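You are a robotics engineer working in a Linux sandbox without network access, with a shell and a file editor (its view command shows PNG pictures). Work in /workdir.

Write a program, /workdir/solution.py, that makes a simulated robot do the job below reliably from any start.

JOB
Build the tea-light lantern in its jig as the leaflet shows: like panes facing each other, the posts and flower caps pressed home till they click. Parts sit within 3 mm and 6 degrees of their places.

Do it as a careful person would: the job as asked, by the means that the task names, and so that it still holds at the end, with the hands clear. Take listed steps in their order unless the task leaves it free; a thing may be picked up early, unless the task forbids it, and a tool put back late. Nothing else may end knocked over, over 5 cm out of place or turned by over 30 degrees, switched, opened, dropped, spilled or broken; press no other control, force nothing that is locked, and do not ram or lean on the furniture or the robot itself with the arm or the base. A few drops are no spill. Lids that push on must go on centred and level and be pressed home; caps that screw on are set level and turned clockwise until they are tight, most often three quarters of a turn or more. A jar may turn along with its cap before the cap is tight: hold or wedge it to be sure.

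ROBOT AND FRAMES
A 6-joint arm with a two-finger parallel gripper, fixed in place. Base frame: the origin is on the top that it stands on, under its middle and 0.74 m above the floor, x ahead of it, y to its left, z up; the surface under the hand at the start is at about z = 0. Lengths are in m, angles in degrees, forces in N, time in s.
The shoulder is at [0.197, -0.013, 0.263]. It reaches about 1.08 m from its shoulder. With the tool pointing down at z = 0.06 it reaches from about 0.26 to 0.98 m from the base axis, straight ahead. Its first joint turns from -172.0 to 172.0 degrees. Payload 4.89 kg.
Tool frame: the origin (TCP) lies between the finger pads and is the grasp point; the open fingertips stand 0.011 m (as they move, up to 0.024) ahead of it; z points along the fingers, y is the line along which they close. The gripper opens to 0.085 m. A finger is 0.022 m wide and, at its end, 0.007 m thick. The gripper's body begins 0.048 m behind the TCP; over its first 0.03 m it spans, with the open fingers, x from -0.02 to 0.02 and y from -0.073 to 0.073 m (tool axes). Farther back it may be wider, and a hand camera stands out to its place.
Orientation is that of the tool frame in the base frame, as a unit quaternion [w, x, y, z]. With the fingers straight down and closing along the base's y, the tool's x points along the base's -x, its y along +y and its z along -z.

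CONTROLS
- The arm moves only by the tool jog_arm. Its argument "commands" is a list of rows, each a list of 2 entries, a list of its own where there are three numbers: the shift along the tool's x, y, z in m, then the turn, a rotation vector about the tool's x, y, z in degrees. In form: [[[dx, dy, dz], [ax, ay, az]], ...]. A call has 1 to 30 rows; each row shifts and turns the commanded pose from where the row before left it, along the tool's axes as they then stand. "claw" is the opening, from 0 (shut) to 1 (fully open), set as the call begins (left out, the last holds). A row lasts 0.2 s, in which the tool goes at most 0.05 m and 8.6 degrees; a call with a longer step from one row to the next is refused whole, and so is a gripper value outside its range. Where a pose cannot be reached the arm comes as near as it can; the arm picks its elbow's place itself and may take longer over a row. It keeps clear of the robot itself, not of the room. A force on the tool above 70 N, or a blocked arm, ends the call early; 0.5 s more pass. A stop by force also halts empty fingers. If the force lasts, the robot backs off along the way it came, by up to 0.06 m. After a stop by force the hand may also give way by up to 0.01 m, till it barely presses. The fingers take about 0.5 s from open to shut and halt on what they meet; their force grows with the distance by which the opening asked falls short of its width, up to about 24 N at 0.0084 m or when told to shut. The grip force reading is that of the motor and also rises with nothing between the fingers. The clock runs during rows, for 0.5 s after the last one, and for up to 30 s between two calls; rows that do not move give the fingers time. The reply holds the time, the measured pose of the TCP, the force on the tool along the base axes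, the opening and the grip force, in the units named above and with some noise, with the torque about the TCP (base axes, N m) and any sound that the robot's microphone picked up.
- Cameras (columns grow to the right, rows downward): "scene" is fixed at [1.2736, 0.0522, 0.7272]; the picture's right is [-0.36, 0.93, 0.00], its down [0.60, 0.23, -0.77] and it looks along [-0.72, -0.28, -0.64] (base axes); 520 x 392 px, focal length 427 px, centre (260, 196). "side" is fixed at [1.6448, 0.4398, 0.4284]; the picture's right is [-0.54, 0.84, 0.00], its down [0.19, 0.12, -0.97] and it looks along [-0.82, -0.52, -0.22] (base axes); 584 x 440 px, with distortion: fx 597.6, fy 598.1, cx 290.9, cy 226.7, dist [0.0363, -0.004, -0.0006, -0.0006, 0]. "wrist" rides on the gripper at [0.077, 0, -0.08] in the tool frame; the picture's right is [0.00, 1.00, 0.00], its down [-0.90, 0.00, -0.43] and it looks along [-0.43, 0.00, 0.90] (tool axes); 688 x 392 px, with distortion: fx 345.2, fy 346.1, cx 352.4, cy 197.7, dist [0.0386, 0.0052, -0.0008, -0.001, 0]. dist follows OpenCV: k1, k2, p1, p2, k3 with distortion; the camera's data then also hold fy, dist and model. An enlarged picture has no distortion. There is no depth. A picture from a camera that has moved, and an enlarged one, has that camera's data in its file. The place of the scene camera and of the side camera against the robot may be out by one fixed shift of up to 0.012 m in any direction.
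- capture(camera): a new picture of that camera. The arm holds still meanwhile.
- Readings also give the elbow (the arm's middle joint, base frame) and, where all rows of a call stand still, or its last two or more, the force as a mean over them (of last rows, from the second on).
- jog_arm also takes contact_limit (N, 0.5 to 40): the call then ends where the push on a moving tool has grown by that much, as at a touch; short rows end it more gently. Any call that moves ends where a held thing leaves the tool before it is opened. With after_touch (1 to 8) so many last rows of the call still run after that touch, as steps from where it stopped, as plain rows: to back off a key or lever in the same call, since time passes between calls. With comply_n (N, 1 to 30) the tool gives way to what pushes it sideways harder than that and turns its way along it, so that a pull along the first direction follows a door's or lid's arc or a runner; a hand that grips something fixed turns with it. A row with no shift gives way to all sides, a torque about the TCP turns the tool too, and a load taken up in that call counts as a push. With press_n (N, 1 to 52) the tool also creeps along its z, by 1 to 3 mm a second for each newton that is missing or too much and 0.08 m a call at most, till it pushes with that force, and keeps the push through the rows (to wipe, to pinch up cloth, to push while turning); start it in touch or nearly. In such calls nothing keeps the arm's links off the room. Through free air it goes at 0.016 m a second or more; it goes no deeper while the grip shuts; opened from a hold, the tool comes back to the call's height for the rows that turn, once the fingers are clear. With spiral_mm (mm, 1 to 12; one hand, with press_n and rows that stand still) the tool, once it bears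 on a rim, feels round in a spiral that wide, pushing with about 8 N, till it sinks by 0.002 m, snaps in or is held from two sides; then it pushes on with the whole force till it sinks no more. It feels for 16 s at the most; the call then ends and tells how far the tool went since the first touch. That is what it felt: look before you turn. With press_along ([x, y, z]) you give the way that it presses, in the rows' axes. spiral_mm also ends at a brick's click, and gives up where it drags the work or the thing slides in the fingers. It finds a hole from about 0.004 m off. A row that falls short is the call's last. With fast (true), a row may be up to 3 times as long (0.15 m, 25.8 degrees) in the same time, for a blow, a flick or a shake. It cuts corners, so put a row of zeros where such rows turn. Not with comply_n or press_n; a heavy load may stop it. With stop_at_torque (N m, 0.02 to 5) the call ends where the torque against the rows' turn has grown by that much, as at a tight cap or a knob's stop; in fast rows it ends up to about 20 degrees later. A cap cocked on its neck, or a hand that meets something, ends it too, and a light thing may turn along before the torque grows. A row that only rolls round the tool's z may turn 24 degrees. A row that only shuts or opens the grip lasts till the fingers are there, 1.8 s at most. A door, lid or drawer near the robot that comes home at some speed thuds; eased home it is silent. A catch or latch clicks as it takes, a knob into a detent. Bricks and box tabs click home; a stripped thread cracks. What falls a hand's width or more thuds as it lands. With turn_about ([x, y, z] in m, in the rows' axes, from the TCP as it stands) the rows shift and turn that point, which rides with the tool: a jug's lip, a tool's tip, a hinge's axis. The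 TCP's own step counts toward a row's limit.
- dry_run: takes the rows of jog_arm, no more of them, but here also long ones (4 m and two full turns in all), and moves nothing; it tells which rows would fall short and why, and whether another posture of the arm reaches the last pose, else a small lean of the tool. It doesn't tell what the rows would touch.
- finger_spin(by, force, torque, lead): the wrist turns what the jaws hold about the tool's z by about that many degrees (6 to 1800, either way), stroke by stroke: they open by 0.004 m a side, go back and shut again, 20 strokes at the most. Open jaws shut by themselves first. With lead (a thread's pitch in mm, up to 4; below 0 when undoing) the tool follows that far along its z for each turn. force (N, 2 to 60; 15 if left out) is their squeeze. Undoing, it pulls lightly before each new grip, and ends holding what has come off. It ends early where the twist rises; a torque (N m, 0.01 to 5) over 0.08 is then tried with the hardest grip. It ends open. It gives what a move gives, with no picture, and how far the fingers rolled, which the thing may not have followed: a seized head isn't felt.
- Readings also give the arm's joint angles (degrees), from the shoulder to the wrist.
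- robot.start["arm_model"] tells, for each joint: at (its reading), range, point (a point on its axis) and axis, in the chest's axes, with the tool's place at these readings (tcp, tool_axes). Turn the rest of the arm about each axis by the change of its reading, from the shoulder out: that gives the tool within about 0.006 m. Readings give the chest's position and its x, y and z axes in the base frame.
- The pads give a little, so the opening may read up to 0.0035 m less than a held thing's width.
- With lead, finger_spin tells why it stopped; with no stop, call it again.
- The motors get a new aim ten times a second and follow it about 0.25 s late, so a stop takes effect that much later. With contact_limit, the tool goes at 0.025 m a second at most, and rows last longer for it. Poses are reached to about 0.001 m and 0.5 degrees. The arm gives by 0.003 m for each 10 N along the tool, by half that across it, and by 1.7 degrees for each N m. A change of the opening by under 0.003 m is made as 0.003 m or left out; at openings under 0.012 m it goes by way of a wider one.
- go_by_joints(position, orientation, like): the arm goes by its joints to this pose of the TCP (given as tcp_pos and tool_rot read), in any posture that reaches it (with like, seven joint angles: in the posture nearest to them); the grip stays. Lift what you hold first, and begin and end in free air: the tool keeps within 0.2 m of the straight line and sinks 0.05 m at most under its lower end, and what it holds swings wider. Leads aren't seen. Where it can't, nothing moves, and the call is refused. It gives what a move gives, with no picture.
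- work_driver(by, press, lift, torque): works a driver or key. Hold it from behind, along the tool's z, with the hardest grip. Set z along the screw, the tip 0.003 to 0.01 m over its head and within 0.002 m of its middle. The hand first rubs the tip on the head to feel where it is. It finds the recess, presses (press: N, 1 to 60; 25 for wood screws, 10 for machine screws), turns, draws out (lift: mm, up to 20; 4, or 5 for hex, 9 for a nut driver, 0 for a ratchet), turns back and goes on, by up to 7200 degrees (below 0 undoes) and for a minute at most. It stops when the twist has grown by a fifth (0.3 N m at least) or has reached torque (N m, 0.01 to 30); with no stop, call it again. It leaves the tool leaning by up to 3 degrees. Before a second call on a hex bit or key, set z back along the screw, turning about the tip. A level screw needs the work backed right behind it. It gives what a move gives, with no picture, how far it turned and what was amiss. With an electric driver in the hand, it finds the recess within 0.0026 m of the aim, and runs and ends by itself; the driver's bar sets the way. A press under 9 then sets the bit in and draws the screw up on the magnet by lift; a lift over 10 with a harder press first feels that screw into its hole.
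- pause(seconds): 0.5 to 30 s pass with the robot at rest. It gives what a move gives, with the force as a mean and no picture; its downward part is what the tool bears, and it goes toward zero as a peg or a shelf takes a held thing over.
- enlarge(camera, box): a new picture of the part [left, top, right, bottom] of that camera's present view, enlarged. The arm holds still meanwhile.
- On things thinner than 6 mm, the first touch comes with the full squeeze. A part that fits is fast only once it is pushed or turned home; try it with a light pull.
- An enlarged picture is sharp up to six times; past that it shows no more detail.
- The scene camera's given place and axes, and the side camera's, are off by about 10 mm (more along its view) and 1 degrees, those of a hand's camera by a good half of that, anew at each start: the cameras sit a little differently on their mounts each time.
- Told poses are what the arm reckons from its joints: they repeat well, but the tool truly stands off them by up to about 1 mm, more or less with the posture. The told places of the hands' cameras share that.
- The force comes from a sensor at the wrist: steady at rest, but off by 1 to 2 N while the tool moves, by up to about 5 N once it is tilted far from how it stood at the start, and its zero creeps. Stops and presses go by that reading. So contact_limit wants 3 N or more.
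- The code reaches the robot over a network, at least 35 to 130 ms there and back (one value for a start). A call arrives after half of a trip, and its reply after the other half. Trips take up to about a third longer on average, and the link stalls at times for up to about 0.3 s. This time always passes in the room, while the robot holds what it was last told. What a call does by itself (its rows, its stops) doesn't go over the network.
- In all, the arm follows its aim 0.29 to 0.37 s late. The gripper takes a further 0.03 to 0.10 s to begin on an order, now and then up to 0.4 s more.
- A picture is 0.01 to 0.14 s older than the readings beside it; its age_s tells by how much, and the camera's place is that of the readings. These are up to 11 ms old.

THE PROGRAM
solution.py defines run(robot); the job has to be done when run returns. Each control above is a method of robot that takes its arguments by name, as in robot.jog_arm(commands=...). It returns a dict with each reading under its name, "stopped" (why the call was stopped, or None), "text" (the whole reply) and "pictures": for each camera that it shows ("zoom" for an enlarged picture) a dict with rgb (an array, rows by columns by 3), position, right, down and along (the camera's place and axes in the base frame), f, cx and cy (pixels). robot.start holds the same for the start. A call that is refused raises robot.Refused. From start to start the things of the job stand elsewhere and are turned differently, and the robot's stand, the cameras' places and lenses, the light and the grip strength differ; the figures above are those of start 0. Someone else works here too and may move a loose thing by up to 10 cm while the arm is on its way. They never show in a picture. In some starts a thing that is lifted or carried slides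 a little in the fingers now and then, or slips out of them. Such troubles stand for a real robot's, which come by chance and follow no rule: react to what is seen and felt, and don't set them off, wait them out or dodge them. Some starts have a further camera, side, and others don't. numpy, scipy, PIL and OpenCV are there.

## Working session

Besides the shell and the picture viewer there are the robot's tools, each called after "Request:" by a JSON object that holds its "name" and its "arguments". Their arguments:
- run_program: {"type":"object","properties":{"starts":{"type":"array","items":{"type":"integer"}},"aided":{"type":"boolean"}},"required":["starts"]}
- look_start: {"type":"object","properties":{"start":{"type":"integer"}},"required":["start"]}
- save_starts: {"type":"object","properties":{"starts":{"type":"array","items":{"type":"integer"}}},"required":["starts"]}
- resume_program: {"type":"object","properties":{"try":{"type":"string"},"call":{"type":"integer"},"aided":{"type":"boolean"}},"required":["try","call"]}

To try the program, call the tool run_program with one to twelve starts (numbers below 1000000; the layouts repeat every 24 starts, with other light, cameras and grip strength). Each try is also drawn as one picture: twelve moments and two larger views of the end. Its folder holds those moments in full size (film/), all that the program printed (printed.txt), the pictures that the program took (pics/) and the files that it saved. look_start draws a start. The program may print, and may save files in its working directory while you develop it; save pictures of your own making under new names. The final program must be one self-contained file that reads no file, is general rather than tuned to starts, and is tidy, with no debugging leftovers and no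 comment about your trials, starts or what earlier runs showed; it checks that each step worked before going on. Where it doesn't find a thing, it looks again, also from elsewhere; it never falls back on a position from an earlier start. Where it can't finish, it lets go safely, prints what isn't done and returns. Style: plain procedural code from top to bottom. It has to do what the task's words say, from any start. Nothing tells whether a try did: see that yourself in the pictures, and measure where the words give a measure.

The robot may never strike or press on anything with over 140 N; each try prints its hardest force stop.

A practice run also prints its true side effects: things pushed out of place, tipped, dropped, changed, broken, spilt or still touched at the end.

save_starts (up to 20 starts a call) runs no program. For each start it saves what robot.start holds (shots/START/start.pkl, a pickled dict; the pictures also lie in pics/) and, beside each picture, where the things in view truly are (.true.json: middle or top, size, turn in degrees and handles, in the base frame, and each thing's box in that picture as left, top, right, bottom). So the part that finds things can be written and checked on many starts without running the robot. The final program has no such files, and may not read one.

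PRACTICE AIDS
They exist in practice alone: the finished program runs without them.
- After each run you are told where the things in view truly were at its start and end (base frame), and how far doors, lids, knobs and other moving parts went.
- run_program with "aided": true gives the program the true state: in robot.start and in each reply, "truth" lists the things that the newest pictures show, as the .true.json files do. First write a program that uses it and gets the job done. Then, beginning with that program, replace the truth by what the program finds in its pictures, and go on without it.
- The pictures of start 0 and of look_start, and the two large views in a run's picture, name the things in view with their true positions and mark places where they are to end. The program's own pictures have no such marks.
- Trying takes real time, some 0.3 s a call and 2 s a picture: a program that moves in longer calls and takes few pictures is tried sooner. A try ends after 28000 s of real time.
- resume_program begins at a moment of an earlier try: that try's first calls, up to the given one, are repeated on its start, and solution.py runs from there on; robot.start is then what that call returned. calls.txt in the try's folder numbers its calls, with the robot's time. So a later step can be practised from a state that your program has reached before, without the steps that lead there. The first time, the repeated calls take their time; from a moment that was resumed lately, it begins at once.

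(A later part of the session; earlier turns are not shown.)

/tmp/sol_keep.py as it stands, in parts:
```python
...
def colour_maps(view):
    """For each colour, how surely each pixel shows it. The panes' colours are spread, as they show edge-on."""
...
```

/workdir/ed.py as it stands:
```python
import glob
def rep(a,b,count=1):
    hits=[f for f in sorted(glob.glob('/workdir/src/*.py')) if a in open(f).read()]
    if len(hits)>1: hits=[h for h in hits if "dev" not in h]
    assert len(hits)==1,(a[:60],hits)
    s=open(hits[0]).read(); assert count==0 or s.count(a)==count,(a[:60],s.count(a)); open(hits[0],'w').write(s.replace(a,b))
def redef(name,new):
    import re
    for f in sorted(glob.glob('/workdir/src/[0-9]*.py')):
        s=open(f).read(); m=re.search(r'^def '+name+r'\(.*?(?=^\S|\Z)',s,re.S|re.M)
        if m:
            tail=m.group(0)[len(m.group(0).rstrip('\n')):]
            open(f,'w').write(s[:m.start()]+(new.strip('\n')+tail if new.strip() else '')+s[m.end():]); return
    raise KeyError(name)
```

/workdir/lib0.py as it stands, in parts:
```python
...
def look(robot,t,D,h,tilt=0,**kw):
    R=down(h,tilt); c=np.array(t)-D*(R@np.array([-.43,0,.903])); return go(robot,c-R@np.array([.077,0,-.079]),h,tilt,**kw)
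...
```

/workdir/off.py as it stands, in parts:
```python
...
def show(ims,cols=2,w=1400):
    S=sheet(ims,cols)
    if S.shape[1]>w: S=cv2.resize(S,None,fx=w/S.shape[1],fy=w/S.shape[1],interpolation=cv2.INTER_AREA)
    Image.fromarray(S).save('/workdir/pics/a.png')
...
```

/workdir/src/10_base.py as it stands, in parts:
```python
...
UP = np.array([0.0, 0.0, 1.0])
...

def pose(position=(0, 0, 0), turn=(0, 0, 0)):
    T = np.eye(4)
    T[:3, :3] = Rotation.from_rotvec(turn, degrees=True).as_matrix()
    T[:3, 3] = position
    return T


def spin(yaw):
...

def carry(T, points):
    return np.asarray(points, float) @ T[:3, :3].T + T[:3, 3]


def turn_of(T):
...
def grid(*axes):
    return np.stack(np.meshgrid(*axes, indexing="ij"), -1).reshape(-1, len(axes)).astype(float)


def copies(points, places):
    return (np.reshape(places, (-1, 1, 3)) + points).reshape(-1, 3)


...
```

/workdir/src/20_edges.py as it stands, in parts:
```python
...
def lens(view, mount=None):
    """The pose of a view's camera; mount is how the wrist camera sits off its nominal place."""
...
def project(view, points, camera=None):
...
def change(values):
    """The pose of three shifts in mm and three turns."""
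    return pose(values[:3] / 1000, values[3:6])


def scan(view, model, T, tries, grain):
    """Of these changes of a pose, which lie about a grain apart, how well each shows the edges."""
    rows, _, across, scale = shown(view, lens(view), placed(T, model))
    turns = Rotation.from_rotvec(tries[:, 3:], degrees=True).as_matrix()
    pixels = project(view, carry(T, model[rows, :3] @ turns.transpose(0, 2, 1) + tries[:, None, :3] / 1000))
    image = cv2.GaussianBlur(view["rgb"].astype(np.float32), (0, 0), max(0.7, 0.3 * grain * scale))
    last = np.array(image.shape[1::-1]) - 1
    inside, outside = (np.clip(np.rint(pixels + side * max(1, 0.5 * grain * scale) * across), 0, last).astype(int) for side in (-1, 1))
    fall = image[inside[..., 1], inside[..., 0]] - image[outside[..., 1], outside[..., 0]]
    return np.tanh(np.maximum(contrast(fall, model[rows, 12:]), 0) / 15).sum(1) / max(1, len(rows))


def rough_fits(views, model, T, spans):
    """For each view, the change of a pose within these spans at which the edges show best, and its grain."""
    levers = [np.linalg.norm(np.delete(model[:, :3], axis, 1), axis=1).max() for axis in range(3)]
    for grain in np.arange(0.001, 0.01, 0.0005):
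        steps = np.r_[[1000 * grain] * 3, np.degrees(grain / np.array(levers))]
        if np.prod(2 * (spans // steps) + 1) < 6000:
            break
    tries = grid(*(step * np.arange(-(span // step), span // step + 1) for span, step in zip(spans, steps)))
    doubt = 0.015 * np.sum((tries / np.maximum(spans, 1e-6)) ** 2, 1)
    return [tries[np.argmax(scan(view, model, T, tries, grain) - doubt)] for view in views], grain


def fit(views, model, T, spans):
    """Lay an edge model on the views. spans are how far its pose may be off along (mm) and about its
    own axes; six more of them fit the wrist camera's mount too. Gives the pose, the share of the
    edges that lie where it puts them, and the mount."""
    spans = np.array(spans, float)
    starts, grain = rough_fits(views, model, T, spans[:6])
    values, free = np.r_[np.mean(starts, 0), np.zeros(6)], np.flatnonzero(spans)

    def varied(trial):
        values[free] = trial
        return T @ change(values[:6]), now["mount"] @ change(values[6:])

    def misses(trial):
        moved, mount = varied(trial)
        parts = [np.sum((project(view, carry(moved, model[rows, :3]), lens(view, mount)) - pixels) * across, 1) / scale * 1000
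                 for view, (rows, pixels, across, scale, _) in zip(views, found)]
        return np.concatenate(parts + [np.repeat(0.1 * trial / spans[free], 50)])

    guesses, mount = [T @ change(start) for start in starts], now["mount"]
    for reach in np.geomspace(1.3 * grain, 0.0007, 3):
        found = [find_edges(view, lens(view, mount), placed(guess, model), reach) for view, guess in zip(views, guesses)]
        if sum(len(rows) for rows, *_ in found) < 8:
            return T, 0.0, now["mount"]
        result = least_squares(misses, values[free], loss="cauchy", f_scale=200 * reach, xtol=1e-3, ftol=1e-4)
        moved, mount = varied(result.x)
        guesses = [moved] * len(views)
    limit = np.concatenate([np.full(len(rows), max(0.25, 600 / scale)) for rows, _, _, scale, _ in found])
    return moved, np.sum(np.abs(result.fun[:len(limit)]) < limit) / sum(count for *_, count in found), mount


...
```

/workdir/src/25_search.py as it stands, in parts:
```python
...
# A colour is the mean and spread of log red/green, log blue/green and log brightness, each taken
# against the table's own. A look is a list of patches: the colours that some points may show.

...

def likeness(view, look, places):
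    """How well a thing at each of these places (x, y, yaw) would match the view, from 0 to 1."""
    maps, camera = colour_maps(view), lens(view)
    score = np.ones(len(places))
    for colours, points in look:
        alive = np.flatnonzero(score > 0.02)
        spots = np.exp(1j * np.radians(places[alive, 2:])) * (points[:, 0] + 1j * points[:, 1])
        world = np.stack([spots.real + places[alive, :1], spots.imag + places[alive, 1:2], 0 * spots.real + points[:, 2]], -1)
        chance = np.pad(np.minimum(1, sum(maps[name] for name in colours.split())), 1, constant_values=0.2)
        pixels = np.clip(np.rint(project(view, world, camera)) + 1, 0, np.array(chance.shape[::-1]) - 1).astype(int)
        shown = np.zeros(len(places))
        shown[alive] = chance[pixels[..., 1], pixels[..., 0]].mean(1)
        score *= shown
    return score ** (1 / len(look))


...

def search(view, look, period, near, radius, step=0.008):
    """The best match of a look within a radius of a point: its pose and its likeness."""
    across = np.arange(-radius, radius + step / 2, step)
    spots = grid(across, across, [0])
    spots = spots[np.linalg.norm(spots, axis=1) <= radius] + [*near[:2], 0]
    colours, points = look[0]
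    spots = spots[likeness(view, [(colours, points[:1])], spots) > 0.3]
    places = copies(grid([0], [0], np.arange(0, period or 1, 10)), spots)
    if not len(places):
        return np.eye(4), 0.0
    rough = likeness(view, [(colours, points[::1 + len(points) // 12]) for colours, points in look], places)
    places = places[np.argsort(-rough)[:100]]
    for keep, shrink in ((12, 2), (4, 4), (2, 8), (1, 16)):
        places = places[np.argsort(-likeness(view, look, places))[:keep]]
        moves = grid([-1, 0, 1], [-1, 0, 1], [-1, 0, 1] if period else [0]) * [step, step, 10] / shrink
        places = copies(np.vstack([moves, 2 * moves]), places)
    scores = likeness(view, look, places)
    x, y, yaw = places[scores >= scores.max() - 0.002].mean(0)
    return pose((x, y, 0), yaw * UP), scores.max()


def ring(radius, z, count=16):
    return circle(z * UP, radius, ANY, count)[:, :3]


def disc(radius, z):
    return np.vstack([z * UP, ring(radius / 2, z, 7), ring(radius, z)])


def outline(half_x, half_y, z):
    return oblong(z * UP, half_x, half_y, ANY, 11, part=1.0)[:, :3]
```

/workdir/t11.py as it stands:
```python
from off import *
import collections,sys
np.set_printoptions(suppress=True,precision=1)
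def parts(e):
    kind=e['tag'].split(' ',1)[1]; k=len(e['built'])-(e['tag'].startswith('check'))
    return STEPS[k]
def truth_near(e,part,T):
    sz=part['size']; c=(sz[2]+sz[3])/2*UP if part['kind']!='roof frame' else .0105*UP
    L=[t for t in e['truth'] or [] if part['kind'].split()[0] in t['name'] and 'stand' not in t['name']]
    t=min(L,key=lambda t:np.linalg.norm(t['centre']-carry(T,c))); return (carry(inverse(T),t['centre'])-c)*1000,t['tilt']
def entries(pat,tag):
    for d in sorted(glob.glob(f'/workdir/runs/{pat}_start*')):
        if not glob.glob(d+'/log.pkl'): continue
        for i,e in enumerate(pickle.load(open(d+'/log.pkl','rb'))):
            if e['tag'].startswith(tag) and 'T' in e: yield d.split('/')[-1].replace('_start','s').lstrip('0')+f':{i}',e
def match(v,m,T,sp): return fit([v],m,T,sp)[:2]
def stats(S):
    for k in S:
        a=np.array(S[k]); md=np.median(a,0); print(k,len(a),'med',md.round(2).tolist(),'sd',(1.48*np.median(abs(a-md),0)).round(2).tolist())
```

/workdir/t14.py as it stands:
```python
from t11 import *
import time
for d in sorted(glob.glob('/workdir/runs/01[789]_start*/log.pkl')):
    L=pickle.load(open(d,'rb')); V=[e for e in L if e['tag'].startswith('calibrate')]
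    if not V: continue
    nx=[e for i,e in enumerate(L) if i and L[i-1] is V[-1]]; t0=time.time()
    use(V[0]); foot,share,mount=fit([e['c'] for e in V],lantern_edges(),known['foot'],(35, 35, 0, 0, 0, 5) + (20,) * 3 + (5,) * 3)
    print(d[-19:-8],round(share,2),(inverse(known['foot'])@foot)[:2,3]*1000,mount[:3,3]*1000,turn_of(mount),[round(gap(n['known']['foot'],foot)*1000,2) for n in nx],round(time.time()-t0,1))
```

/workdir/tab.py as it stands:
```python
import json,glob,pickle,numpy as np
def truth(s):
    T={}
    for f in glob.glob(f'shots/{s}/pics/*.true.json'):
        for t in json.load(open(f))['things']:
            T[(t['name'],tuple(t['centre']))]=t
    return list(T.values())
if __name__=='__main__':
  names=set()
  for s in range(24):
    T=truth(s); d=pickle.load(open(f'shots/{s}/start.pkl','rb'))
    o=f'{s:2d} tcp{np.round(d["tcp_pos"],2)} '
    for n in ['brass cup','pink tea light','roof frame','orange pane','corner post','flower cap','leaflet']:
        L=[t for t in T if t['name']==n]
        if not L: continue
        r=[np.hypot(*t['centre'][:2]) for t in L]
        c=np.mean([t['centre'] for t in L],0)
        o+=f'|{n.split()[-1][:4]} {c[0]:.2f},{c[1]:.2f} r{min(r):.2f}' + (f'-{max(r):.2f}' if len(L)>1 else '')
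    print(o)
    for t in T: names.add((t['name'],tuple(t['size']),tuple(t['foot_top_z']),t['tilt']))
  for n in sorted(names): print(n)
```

View /workdir/pics/b.png

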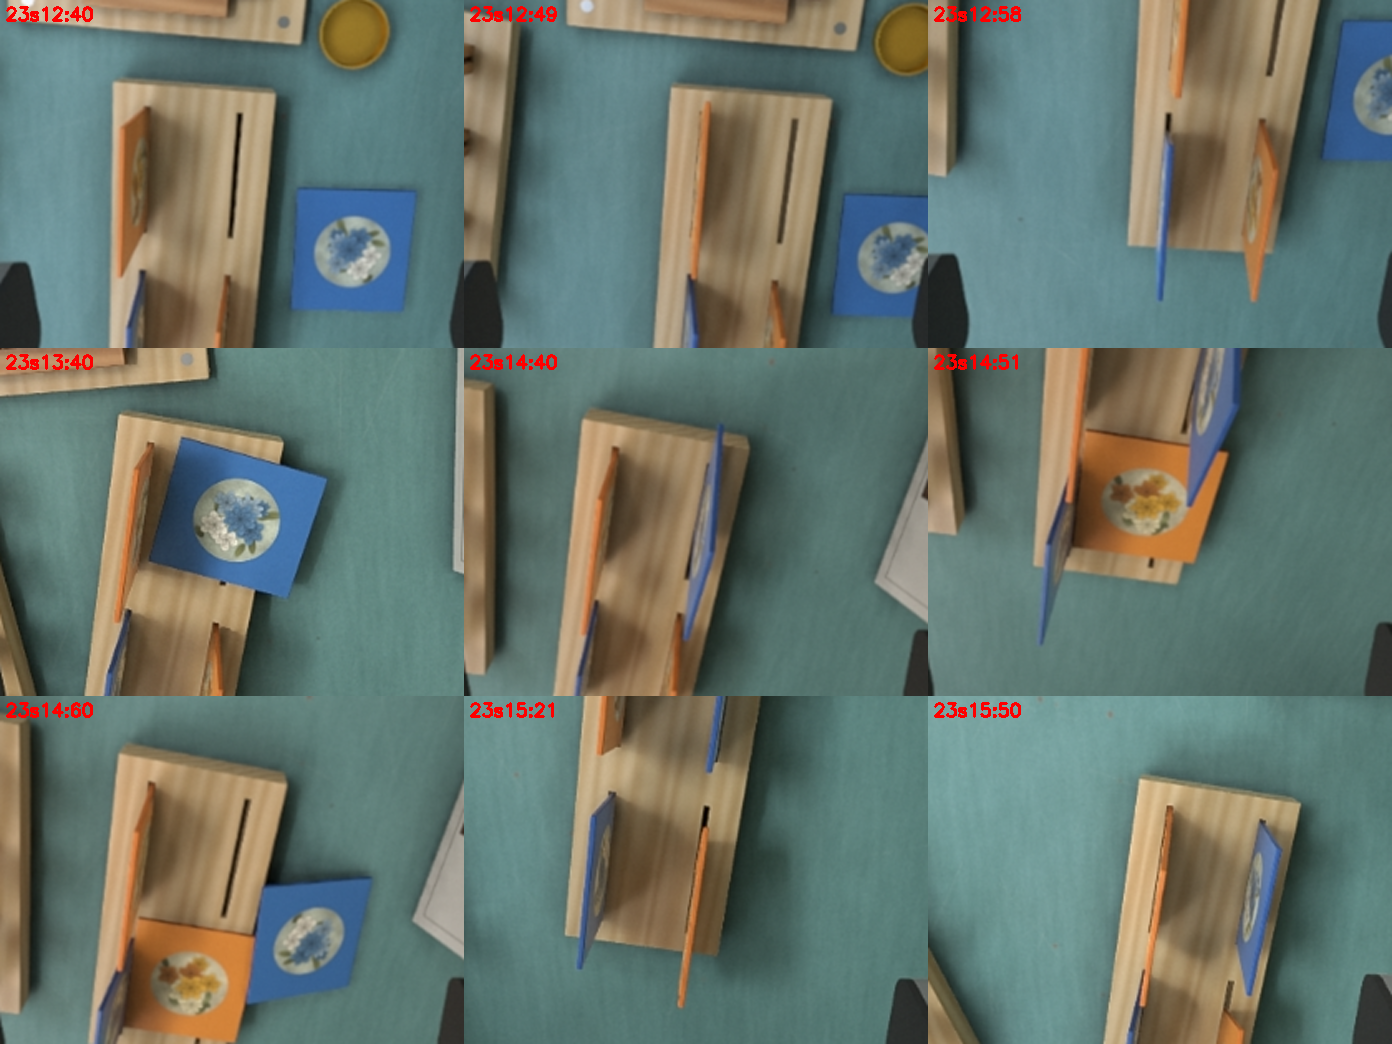

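View /workdir/pics/a.png

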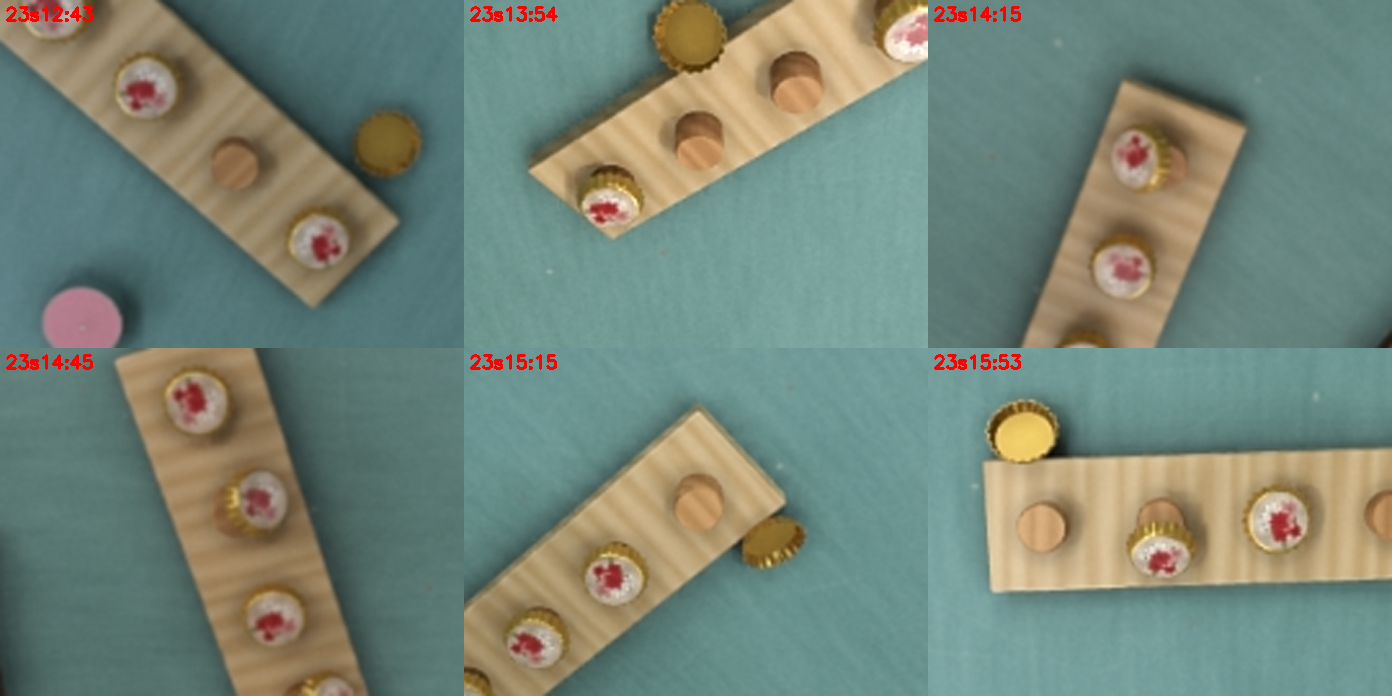

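```bash
cd /workdir && cp -r src src_v1 && cat > e6.py <<'E'
from ed import *
redef('pose','''
def pose(position=(0, 0, 0), turn=(0, 0, 0)):
    """The pose at a position with a rotation vector; of several rows, as many poses."""
    T = np.zeros(np.broadcast(position, turn).shape[:-1] + (4, 4))
    T[..., :3, :3], T[..., :3, 3], T[..., 3, 3] = Rotation.from_rotvec(turn, degrees=True).as_matrix(), position, 1
    return T
''')
redef('carry','''
def carry(T, points):
    return np.asarray(points, float) @ T[..., :3, :3].swapaxes(-1, -2) + (T[:3, 3] if T.ndim == 2 else T[:, None, :3, 3])
''')
rep("return pose(values[:3] / 1000, values[3:6])","return pose(values[..., :3] / 1000, values[..., 3:6])")
rep('''    turns = Rotation.from_rotvec(tries[:, 3:], degrees=True).as_matrix()
    pixels = project(view, carry(T, model[rows, :3] @ turns.transpose(0, 2, 1) + tries[:, None, :3] / 1000))
''','''    pixels = project(view, carry(T @ change(tries), model[rows, :3]))
''')
redef('rough_fits','''
def rough_fits(views, model, T, spans):
    """For each view, the change of a pose within these spans at which the edges show best, and its grain.
    The views have to agree unless the mount is in doubt too."""
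    levers = [np.linalg.norm(np.delete(model[:, :3], axis, 1), axis=1).max() for axis in range(3)]
    for grain in np.arange(0.001, 0.01, 0.0005):
        steps = np.r_[[1000 * grain] * 3, np.degrees(grain / np.array(levers))]
        if np.prod(2 * (spans[:6] // steps) + 1) < 6000:
            break
    tries = grid(*(step * np.arange(-(span // step), span // step + 1) for span, step in zip(spans, steps)))
    evidence = np.array([scan(view, model, T, tries, grain) for view in views])
    if len(spans) == 6:
        evidence[:] = evidence.mean(0)
    return tries[np.argmax(evidence - 0.015 * np.sum((tries / np.maximum(spans[:6], 1e-6)) ** 2, 1), 1)], grain
''')
rep("rough_fits(views, model, T, spans[:6])","rough_fits(views, model, T, spans)")
redef('likeness','''
def likeness(view, look, poses):
    """How well a thing at each of these poses would match the view, from 0 to 1."""
    maps, camera = colour_maps(view), lens(view)
    score = np.ones(len(poses))
    for colours, points in look:
        alive = np.flatnonzero(score > 0.02)
        chance = np.minimum(1, sum(maps[name] for name in colours.split() if name != "not"))
        chance = np.pad(1 - chance if colours.startswith("not") else chance, 1, constant_values=0.2)
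        pixels = np.rint(project(view, carry(poses[alive], points), camera))
        columns, rows = np.clip(pixels + 1, 0, np.array(chance.shape[::-1]) - 1).astype(int).T
        score[alive] *= chance[rows, columns].mean(0)
    return np.where(score > 0.02, score, 0) ** (1 / len(look))
''')
redef('search','''
def search(view, look, period, near, radius, step=0.008):
    """The best match of a look on the table within a radius of a point: its pose and its likeness."""
    def scores(look, places):
        return likeness(view, look, pose(places * [1, 1, 0], places * UP))

    across = np.arange(-radius, radius + step / 2, step)
    spots = grid(across, across, [0])
    spots = spots[np.linalg.norm(spots, axis=1) <= radius] + [*near[:2], 0]
    spots = spots[scores([(look[0][0], look[0][1][:1])], spots) > 0.3]
    if not len(spots):
        return np.eye(4), 0.0
    places = copies(grid([0], [0], np.arange(0, period or 1, 10)), spots)
    rough = scores([(colours, points[::1 + len(points) // 12]) for colours, points in look], places)
    places = places[np.argsort(-rough)[:100]]
    for keep, shrink in ((12, 2), (4, 4), (2, 8), (1, 16)):
        places = places[np.argsort(-scores(look, places))[:keep]]
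        moves = grid([-1, 0, 1], [-1, 0, 1], [-1, 0, 1] if period else [0]) * [step, step, 10] / shrink
        places = copies(np.vstack([moves, 2 * moves]), places)
    fine = scores(look, places)
    x, y, yaw = places[fine >= fine.max() - 0.002].mean(0)
    return pose((x, y, 0), yaw * UP), fine.max()


def search_in_space(views, look, near, taken):
    """The best match of a look in several views, in any pose that has its z upward and keeps off the
    points that are taken: the pose and its likeness."""
    def scores(poses):
        free = np.all(np.linalg.norm(poses[:, None, :3, 3] - taken, axis=2) > 0.022, 1) & (poses[:, 2, 2] > -0.1) & (poses[:, 2, 3] > -0.003)
        return free * np.prod([likeness(view, look, poses) for view in views], 0) ** (1 / len(views))

    colours, points = look[0]
    across = np.arange(-0.24, 0.24, 0.006)
    spots = grid(near[0] + across, near[1] + across, np.arange(0.002, 0.16, 0.006))
    for view in views:
        spots = spots[likeness(view, [(colours, np.zeros((1, 3)))], pose(spots)) > 0.3] if len(spots) else spots
    if not len(spots):
        return np.eye(4), 0.0
    dice = np.random.default_rng(0)
    poses = pose(dice.choice(spots, 20000), Rotation.random(20000, dice).as_rotvec(degrees=True)) @ pose(-points[0])
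    poses = poses[np.argsort(-scores(poses))[:60]]
    for spread in np.geomspace(0.4, 0.02, 20):
        moves = dice.normal(size=(30, 6)) * spread * ([1000 * np.abs(points).max()] * 3 + [57] * 3) * np.linspace(0, 1, 30)[:, None]
        tries = poses[:, None] @ change(moves)
        poses = tries[np.arange(len(poses)), scores(tries.reshape(-1, 4, 4)).reshape(len(poses), -1).argmax(1)]
    final = scores(poses)
    return poses[final.argmax()], final.max()
''')
rep('''A look is a list of patches: the colours that some points may show.''','''A look is a list of patches: the colours that some points may (or may not) show.''')
E
python3 e6.py; python3 t14.py | tail -4; sed -n 1,30p t10.py; python3 t10.py 0 5 9 2>&1 | tail
```

```text
019_start19 0.86 [-4.7  2.9] [-1.6 -5.9 -1.1] [-0.2  0.  -0.2] [np.float64(0.01)] 0.5
019_start21 0.86 [5.3 7.7] [ 3.3 -6.1  2.6] [-0.  -0.1 -0.1] [np.float64(0.0)] 0.6
019_start22 0.84 [-5.9  2.5] [-0.9 -1.2  5.7] [ 0.4 -0.1 -0.6] [np.float64(0.0)] 0.8
019_start23 0.86 [-3.   7.7] [5.5 2.9 5.1] [ 0.8 -0.2  0.5] [np.float64(0.0)] 0.7
from off import *
import tab,sys
class R: pass
for s in map(int,sys.argv[1:]):
    d=pickle.load(open(f'shots/{s}/start.pkl','rb')); TT=tab.truth(s)
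    known.clear(); now['scene']=view_of(d['pictures']['scene']); waiting.update({kind: SLOTS.get(kind, np.zeros((1, 3))) for kind in PARTS})
    o=f'{s:3d}'
    _s=search
    for n,tn in [('foot',''),('leaflet','leaflet'),('cup','brass cup'),('tea light','pink tea light'),('post','corner post'),('pane','pane'),('roof frame','roof frame'),('cap','flower cap')]:
        region = ((0.45, 0), 0.9) if n == "foot" else (known["foot"][:2, 3], 0.32 if n == "leaflet" else 0.64)
        T,sc=search(now['scene'],*look_of(n),*region); known[n]=T
        L=[t['centre'] for t in TT if tn and tn in t['name']]
        c=carry(T,(0,.07,0)) if n=='leaflet' else T[:3,3]
        e=np.linalg.norm((np.mean(L,0)-c)[:2])*1000 if L else -1
        o+=f' {n[:4]} {sc:.2f} {e:3.0f}'+('!' if e>70 or sc<.55 else ' ')
    print(o)
  0 foot 0.80  -1  leaf 0.83  -1  cup 0.90  21  tea  0.93  15  post 0.72  25  pane 0.56  35  roof 0.86  20  cap 0.81  19 
  5 foot 0.71  -1  leaf 0.77  17  cup 0.82  25  tea  0.78  35  post 0.74  19  pane 0.83  17  roof 0.74  27  cap 0.61  35 
  9 foot 0.67  -1  leaf 0.81  -1  cup 0.94  25  tea  0.91  37  post 0.78  30  pane 0.45 178! roof 0.79  30  cap 0.81  23 
```

```bash
cd /workdir && ls && wc -l src/*.py && cat mk.sh && cat src/10_base.py src/20_edges.py
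```

```text
__pycache__
e1.py
e2.py
e3.py
e4.py
e5.py
e6.py
ed.py
exp.py
k10.pkl
last.sh
lay.py
layouts.pkl
lib0.py
m6_cam.npy
m6_tcp.npy
mk.sh
off.py
pics
pole2.pkl
rep.py
roof2.json
runs
sh.py
sheet.py
shots
sim.py
solution.py
src
src_v0
src_v1
start0
t1.py
t10.py
t11.py
t12.py
t13.py
t14.py
t15.py
t16.py
t17.py
t18.py
t19.py
t2.py
t20.py
t21.py
t3.py
t4.py
t5.py
t6.py
t7.py
t8.py
t9.py
tab.py
vis0.py
x_drop.py
  138 src/10_base.py
  201 src/20_edges.py
  108 src/25_search.py
  128 src/30_models.py
  150 src/40_plan.py
   87 src/50_look.py
  202 src/60_job.py
   77 src/dev.py
 1091 total
cd /workdir; cat src/[0-9]*.py src/dev.py > solution.py; python3 -m py_compile solution.py
"""Build the tea-light lantern: cup, tea light, posts, panes, roof frame and flower caps.

Things are found by their colours, measured by their edges with the wrist camera, measured again
in the hand, set in by feel, and looked at once more. Lengths are in m, angles in degrees.
"""
import cv2
import numpy as np
from scipy.ndimage import gaussian_filter1d
from scipy.optimize import least_squares
from scipy.spatial.transform import Rotation

UP = np.array([0.0, 0.0, 1.0])

# The arm: first joint's axis, shoulder height, link lengths and wrist offsets.
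AXIS, SHOULDER_Z = np.array([0.06, 0.0, 0.0]), 0.263
UPPER_ARM, FOREARM, SIDE_OFFSET, WRIST_LINK, TOOL_LENGTH = 0.425, 0.392, 0.134, 0.100, 0.242
FULL_OPENING = 0.0852

# Its base plate and its mast as boxes: a point, half length, half width, bottom and top.
BODY = [((0, -0.035, 0), (0.152, 0.185, 0, 0.098)), ((-0.1, -0.18, 0), (0.036, 0.036, 0, 1.5))]

# The wrist camera's nominal place, and its right, down and along axes, in the tool frame.
LENS_AT = np.array([0.077, 0.0, -0.079])
LENS_AXES = Rotation.from_matrix(np.array([[0, 1, 0], [-0.9028, 0, -0.43], [-0.43, 0, 0.9028]]).T).as_matrix()

now = {}      # the robot, its last readings, the pose that it was last told to take, and what it holds
known = {}    # the poses of the things that have been found
seen_in = {}  # the wrist picture in which each of them was last found
waiting = {}  # for each kind of part, the places in its stand that are still filled
built = []    # the parts that are set in


class Trouble(Exception):
    """A step has not worked."""


# ---------------------------------------------------------------- poses (4 x 4 matrices)

def pose(position=(0, 0, 0), turn=(0, 0, 0)):
    """The pose at a position with a rotation vector; of several rows, as many poses."""
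    T = np.zeros(np.broadcast(position, turn).shape[:-1] + (4, 4))
    T[..., :3, :3], T[..., :3, 3], T[..., 3, 3] = Rotation.from_rotvec(turn, degrees=True).as_matrix(), position, 1
    return T


def spin(yaw):
    return pose(turn=yaw * UP)


def shifted(T, shift):
    moved = T.copy()
    moved[:3, 3] += shift
    return moved


def raised(T, height):
    return shifted(T, height * UP)


def inverse(T):
    return np.linalg.inv(T)


def carry(T, points):
    return np.asarray(points, float) @ T[..., :3, :3].swapaxes(-1, -2) + (T[:3, 3] if T.ndim == 2 else T[:, None, :3, 3])


def turn_of(T):
    return Rotation.from_matrix(T[:3, :3]).as_rotvec(degrees=True)


def gap(A, B):
    return np.linalg.norm(A[:3, 3] - B[:3, 3])


def angle_between(A, B):
    return np.linalg.norm(turn_of(inverse(A) @ B))


def wrap(angle):
    return (angle + 180) % 360 - 180


def hand(position, heading, tilt=0.0):
    """Fingers down, the camera facing the heading, then the fingertips swung that way by tilt."""
    return pose(position, heading * UP) @ pose(turn=(0, 180 - tilt, 0))


def grid(*axes):
    return np.stack(np.meshgrid(*axes, indexing="ij"), -1).reshape(-1, len(axes)).astype(float)


def copies(points, places):
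    return (np.reshape(places, (-1, 1, 3)) + points).reshape(-1, 3)


# ---------------------------------------------------------------- moving the tool

def read(reply):
    w, x, y, z = reply["tool_rot"]
    now["at"] = pose(reply["tcp_pos"], Rotation.from_quat([x, y, z, w]).as_rotvec(degrees=True))
    now["width"] = reply["gripper_width"]
    now["clicked"] = now.get("clicked") or any(word in str(reply.get("heard")) for word in ("snap", "click"))
    return reply


def line(A, B, step=0.045):
    turn = turn_of(inverse(A) @ B)
    count = int(max(1, np.ceil(gap(A, B) / step), np.ceil(np.linalg.norm(turn) / 8.3)))
    return [shifted(A @ pose(turn=turn * k), (B - A)[:3, 3] * k) for k in np.arange(1, count + 1) / count]


def move(*poses, step=0.045, rest=0, opening=None, **options):
    """Take the tool through these poses, then stand still for some rows. Tells if it was stopped."""
    rows, last = [], now["aim"]
    for goal in poses:
        for T in line(last, goal, step):
            change, last = inverse(last) @ T, T
            rows.append([change[:3, 3].tolist(), turn_of(change).tolist()])
    rows += [[[0, 0, 0], [0, 0, 0]]] * rest
    if opening is not None:
        options["claw"] = min(1.0, opening / FULL_OPENING)
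    for first in range(0, len(rows), 30):
        stopped = read(now["robot"].jog_arm(commands=rows[first:first + 30], **options))["stopped"]
        if stopped:
            break
    on_aim = not stopped and gap(last, now["at"]) < 0.0008 and angle_between(last, now["at"]) < 0.5
    now["aim"] = last if on_aim else now["at"]
    if now["load"] and opening is None and ("left the tool" in str(stopped) or now["width"] < 0.001):
        now["load"] = None
        raise Trouble("the part slipped out of the fingers")
    return bool(stopped)


def fingertip(opening):
    """How far the fingertips stand ahead of the TCP at an opening."""
    return np.interp(opening, [0, 0.02, 0.032, 0.047, 0.06, 0.072, 0.085],
                     [0.0238, 0.0237, 0.023, 0.0215, 0.019, 0.016, 0.011])


# ---------------------------------------------------------------- pictures

def view_of(picture, tool=None):
    """A picture with its camera's told pose; for the wrist camera, with the tool's pose too."""
    view = dict(picture, told=pose(picture["position"]))
    view["told"][:3, :3] = Rotation.from_matrix(np.c_[picture["right"], picture["down"], picture["along"]]).as_matrix()
    if tool is not None:
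        view["tool"] = pose(tool[:3, 3])
        view["tool"][:3, :3] = view["told"][:3, :3] @ LENS_AXES.T
    return view


def lens(view, mount=None):
    """The pose of a view's camera; mount is how the wrist camera sits off its nominal place."""
    if "tool" not in view:
        return view["told"]
    T = pose(LENS_AT)
    T[:3, :3] = LENS_AXES
    return view["tool"] @ T @ (now["mount"] if mount is None else mount)


def project(view, points, camera=None):
    d = carry(inverse(lens(view) if camera is None else camera), points)
    depth = np.maximum(d[..., 2], 1e-3)
    x, y = d[..., 0] / depth, d[..., 1] / depth
    if "dist" in view:
        k1, k2, p1, p2, k3 = view["dist"]
        r = np.minimum(x * x + y * y, 4.0)
        g = 1 + r * (k1 + r * (k2 + r * k3))
        x, y = x * g + 2 * p1 * x * y + p2 * (r + 2 * x * x), y * g + p1 * (r + 2 * y * y) + 2 * p2 * x * y
    return np.stack([view["f"] * x + view["cx"] - 0.5, view.get("fy", view["f"]) * y + view["cy"] - 0.5], -1)


def in_picture(view, pixels):
    return np.all((pixels > 3) & (pixels < np.array(view["rgb"].shape[1::-1]) - 4), -1)


def snap(around=None, margin=0.008):
    """A wrist picture, enlarged round these points if any are given."""
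    robot = now["robot"]
    if around is not None:
        frame = dict(now["frame"], tool=now["at"])
        pixels = project(frame, around)
        pad = margin * frame["f"] / np.linalg.norm(np.mean(around, 0) - lens(frame)[:3, 3])
        size = np.array(frame["rgb"].shape[1::-1], float)
        low, high = pixels.min(0) - pad, pixels.max(0) + pad
        half = size * np.clip(((high - low) / size).max(), 1 / 6, 1) / 2
        if half[0] < 0.45 * size[0]:
            middle = np.clip((low + high) / 2, half + 0.01, size - half - 0.01)
            reply = robot.enlarge(camera="wrist", box=[*(middle - half).tolist(), *(middle + half).tolist()])
            return view_of(reply["pictures"]["zoom"], now["at"])
    now["frame"] = robot.capture(camera="wrist")["pictures"]["wrist"]
    return view_of(now["frame"], now["at"])


# ---------------------------------------------------------------- measuring things by their edges
# A row of an edge model is a point on an edge, the edge's direction, the way out across it, a
# direction that must face the camera (or zeros), and the colour that falls off on the way out.

BRIGHT, WARM, YELLOW, ANY = np.array([[0.4, 0.4, 0.2], [1.0, -0.6, -0.4], [0.4, 0.6, -0.7], [0, 0, 0]])
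PINK, ORANGE, BLUE = np.array([[1.0, -1.0, 0.0], [0.8, -0.5, -0.6], [-0.6, -0.3, 0.9]])
ALWAYS, SIDE_SEEN, SIDE_HIDDEN = 0, 1, -1


def edge(start, end, out, colour, count=8, facing=(0, 0, 0)):
    start, end = np.array([start, end], float)
    along = (end - start) / np.linalg.norm(end - start)
    points = start + np.outer((np.arange(count) + 0.5) / count, end - start)
    return np.c_[points, np.tile(np.r_[along, out, facing, colour], (count, 1))]


def oblong(middle, half_x, half_y, colour, count=8, when=ALWAYS, part=0.8):
    rows = []
    for out in np.array([[1, 0, 0], [0, 1, 0], [-1, 0, 0], [0, -1, 0]]):
        centre = middle + out * [half_x, half_y, 0]
        reach = np.cross(UP, out) * [half_x, half_y, 0] * part
        rows.append(edge(centre - reach, centre + reach, out, colour, count, when * out))
    return np.vstack(rows)


def circle(middle, radius, colour, count=32, when=ALWAYS):
    angle = (np.arange(count) + 0.5) * 2 * np.pi / count
    out = np.c_[np.cos(angle), np.sin(angle), 0 * angle]
    return np.c_[middle + radius * out, np.cross(UP, out), out, when * out, np.tile(colour, (count, 1))]


def placed(T, model):
    turned = (model[:, 3:12].reshape(-1, 3) @ T[:3, :3].T).reshape(-1, 9)
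    return np.c_[carry(T, model[:, :3]), turned, model[:, 12:]]


def all_round(model, turn=90):
    both = np.vstack([model, placed(np.diag([1.0, -1, 1, 1]), model)])
    return np.vstack([placed(spin(yaw), both) for yaw in range(0, 360, turn)])


def shown(view, camera, model):
    """The rows of a model that face the camera: their pixels, the way out across them, and the pixels per m."""
    points = model[:, :3]
    sight = camera[:3, 3] - points
    pixels = project(view, points, camera)
    along, out = (project(view, points + 1e-4 * model[:, k:k + 3], camera) - pixels for k in (3, 6))
    across = along[:, ::-1] * [1, -1] / (np.linalg.norm(along, axis=1, keepdims=True) + 1e-12)
    across *= np.where(np.sum(across * out, 1, keepdims=True) < 0, -1, 1)
    rows = np.flatnonzero((np.sum(model[:, 9:12] * sight, 1) >= 0) & in_picture(view, pixels))
    return rows, pixels[rows], across[rows], view["f"] / np.median(np.abs(sight @ camera[:3, 2]))


def contrast(fall, colours):
    """How strongly falls of red, green and blue (last axis) show edges of these colours."""
    return np.where(colours.any(-1), np.sum(fall * colours, -1), 0.6 * np.linalg.norm(fall, axis=-1))


def find_edges(view, camera, model, reach):
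    """Where a model's edges show within reach of their places: the rows found, their pixels and
    normals, the pixels per m, and how many rows ought to show."""
    rows, pixels, across, scale = shown(view, camera, model)
    if not len(rows):
        return rows, pixels, across, scale, 0
    width = np.clip(reach * scale, 2.0, 60.0)
    steps = np.arange(-width - 2, width + 2.01, 0.5)
    image, each, along = view["rgb"].astype(np.float32), np.arange(len(rows)), across[:, ::-1] * [1, -1]
    profile = np.mean([cv2.remap(image, np.float32((pixels + k * along)[:, None] + steps[:, None] * across[:, None]),
                                 None, cv2.INTER_LINEAR, borderMode=cv2.BORDER_REPLICATE) for k in range(-2, 3)], 0)
    slope = contrast(-2 * gaussian_filter1d(profile, 2.0, axis=1, order=1), model[rows, None, 12:])
    best = (slope * (1 - 0.4 * (steps / width) ** 2))[:, 4:-4].argmax(1) + 4
    for _ in range(2):
        before, peak, after = (slope[each, best + k] for k in (-1, 0, 1))
        best = np.clip(best + (after > peak) - (before > peak), 1, len(steps) - 2)
    before, peak, after = (slope[each, best + k] for k in (-1, 0, 1))
    offset = steps[best] + 0.25 * (before - after) / np.minimum(before - 2 * peak + after, -1e-6)
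    clear = (peak > 1.5) & (peak >= before) & (peak >= after)
    return rows[clear], (pixels + offset[:, None] * across)[clear], across[clear], scale, len(rows)


def change(values):
    """The pose of three shifts in mm and three turns."""
    return pose(values[..., :3] / 1000, values[..., 3:6])


def scan(view, model, T, tries, grain):
    """Of these changes of a pose, which lie about a grain apart, how well each shows the edges."""
    rows, _, across, scale = shown(view, lens(view), placed(T, model))
    pixels = project(view, carry(T @ change(tries), model[rows, :3]))
    image = cv2.GaussianBlur(view["rgb"].astype(np.float32), (0, 0), max(0.7, 0.3 * grain * scale))
    last = np.array(image.shape[1::-1]) - 1
    inside, outside = (np.clip(np.rint(pixels + side * max(1, 0.5 * grain * scale) * across), 0, last).astype(int) for side in (-1, 1))
    fall = image[inside[..., 1], inside[..., 0]] - image[outside[..., 1], outside[..., 0]]
    return np.tanh(np.maximum(contrast(fall, model[rows, 12:]), 0) / 15).sum(1) / max(1, len(rows))


def rough_fits(views, model, T, spans):
    """For each view, the change of a pose within these spans at which the edges show best, and its grain.
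    The views have to agree unless the mount is in doubt too."""
    levers = [np.linalg.norm(np.delete(model[:, :3], axis, 1), axis=1).max() for axis in range(3)]
    for grain in np.arange(0.001, 0.01, 0.0005):
        steps = np.r_[[1000 * grain] * 3, np.degrees(grain / np.array(levers))]
        if np.prod(2 * (spans[:6] // steps) + 1) < 6000:
            break
    tries = grid(*(step * np.arange(-(span // step), span // step + 1) for span, step in zip(spans, steps)))
    evidence = np.array([scan(view, model, T, tries, grain) for view in views])
    if len(spans) == 6:
        evidence[:] = evidence.mean(0)
    return tries[np.argmax(evidence - 0.015 * np.sum((tries / np.maximum(spans[:6], 1e-6)) ** 2, 1), 1)], grain


def fit(views, model, T, spans):
    """Lay an edge model on the views. spans are how far its pose may be off along (mm) and about its
    own axes; six more of them fit the wrist camera's mount too. Gives the pose, the share of the
    edges that lie where it puts them, and the mount."""
    spans = np.array(spans, float)
    starts, grain = rough_fits(views, model, T, spans)
    values, free = np.r_[np.mean(starts, 0), np.zeros(6)], np.flatnonzero(spans)

    def varied(trial):
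        values[free] = trial
        return T @ change(values[:6]), now["mount"] @ change(values[6:])

    def misses(trial):
        moved, mount = varied(trial)
        parts = [np.sum((project(view, carry(moved, model[rows, :3]), lens(view, mount)) - pixels) * across, 1) / scale * 1000
                 for view, (rows, pixels, across, scale, _) in zip(views, found)]
        return np.concatenate(parts + [np.repeat(0.1 * trial / spans[free], 50)])

    guesses, mount = [T @ change(start) for start in starts], now["mount"]
    for reach in np.geomspace(1.3 * grain, 0.0007, 3):
        found = [find_edges(view, lens(view, mount), placed(guess, model), reach) for view, guess in zip(views, guesses)]
        if sum(len(rows) for rows, *_ in found) < 8:
            return T, 0.0, now["mount"]
        result = least_squares(misses, values[free], loss="cauchy", f_scale=200 * reach, xtol=1e-3, ftol=1e-4)
        moved, mount = varied(result.x)
        guesses = [moved] * len(views)
    limit = np.concatenate([np.full(len(rows), max(0.25, 600 / scale)) for rows, _, _, scale, _ in found])
    return moved, np.sum(np.abs(result.fun[:len(limit)]) < limit) / sum(count for *_, count in found), mount


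def measure(model, T, spans):
    """Take a close picture and lay a model on it: its pose, and the share of its edges that show."""
    return fit([snap(carry(T, model[:, :3]), 0.003 + max(spans[:3]) / 1000)], model, T, spans)[:2]
```

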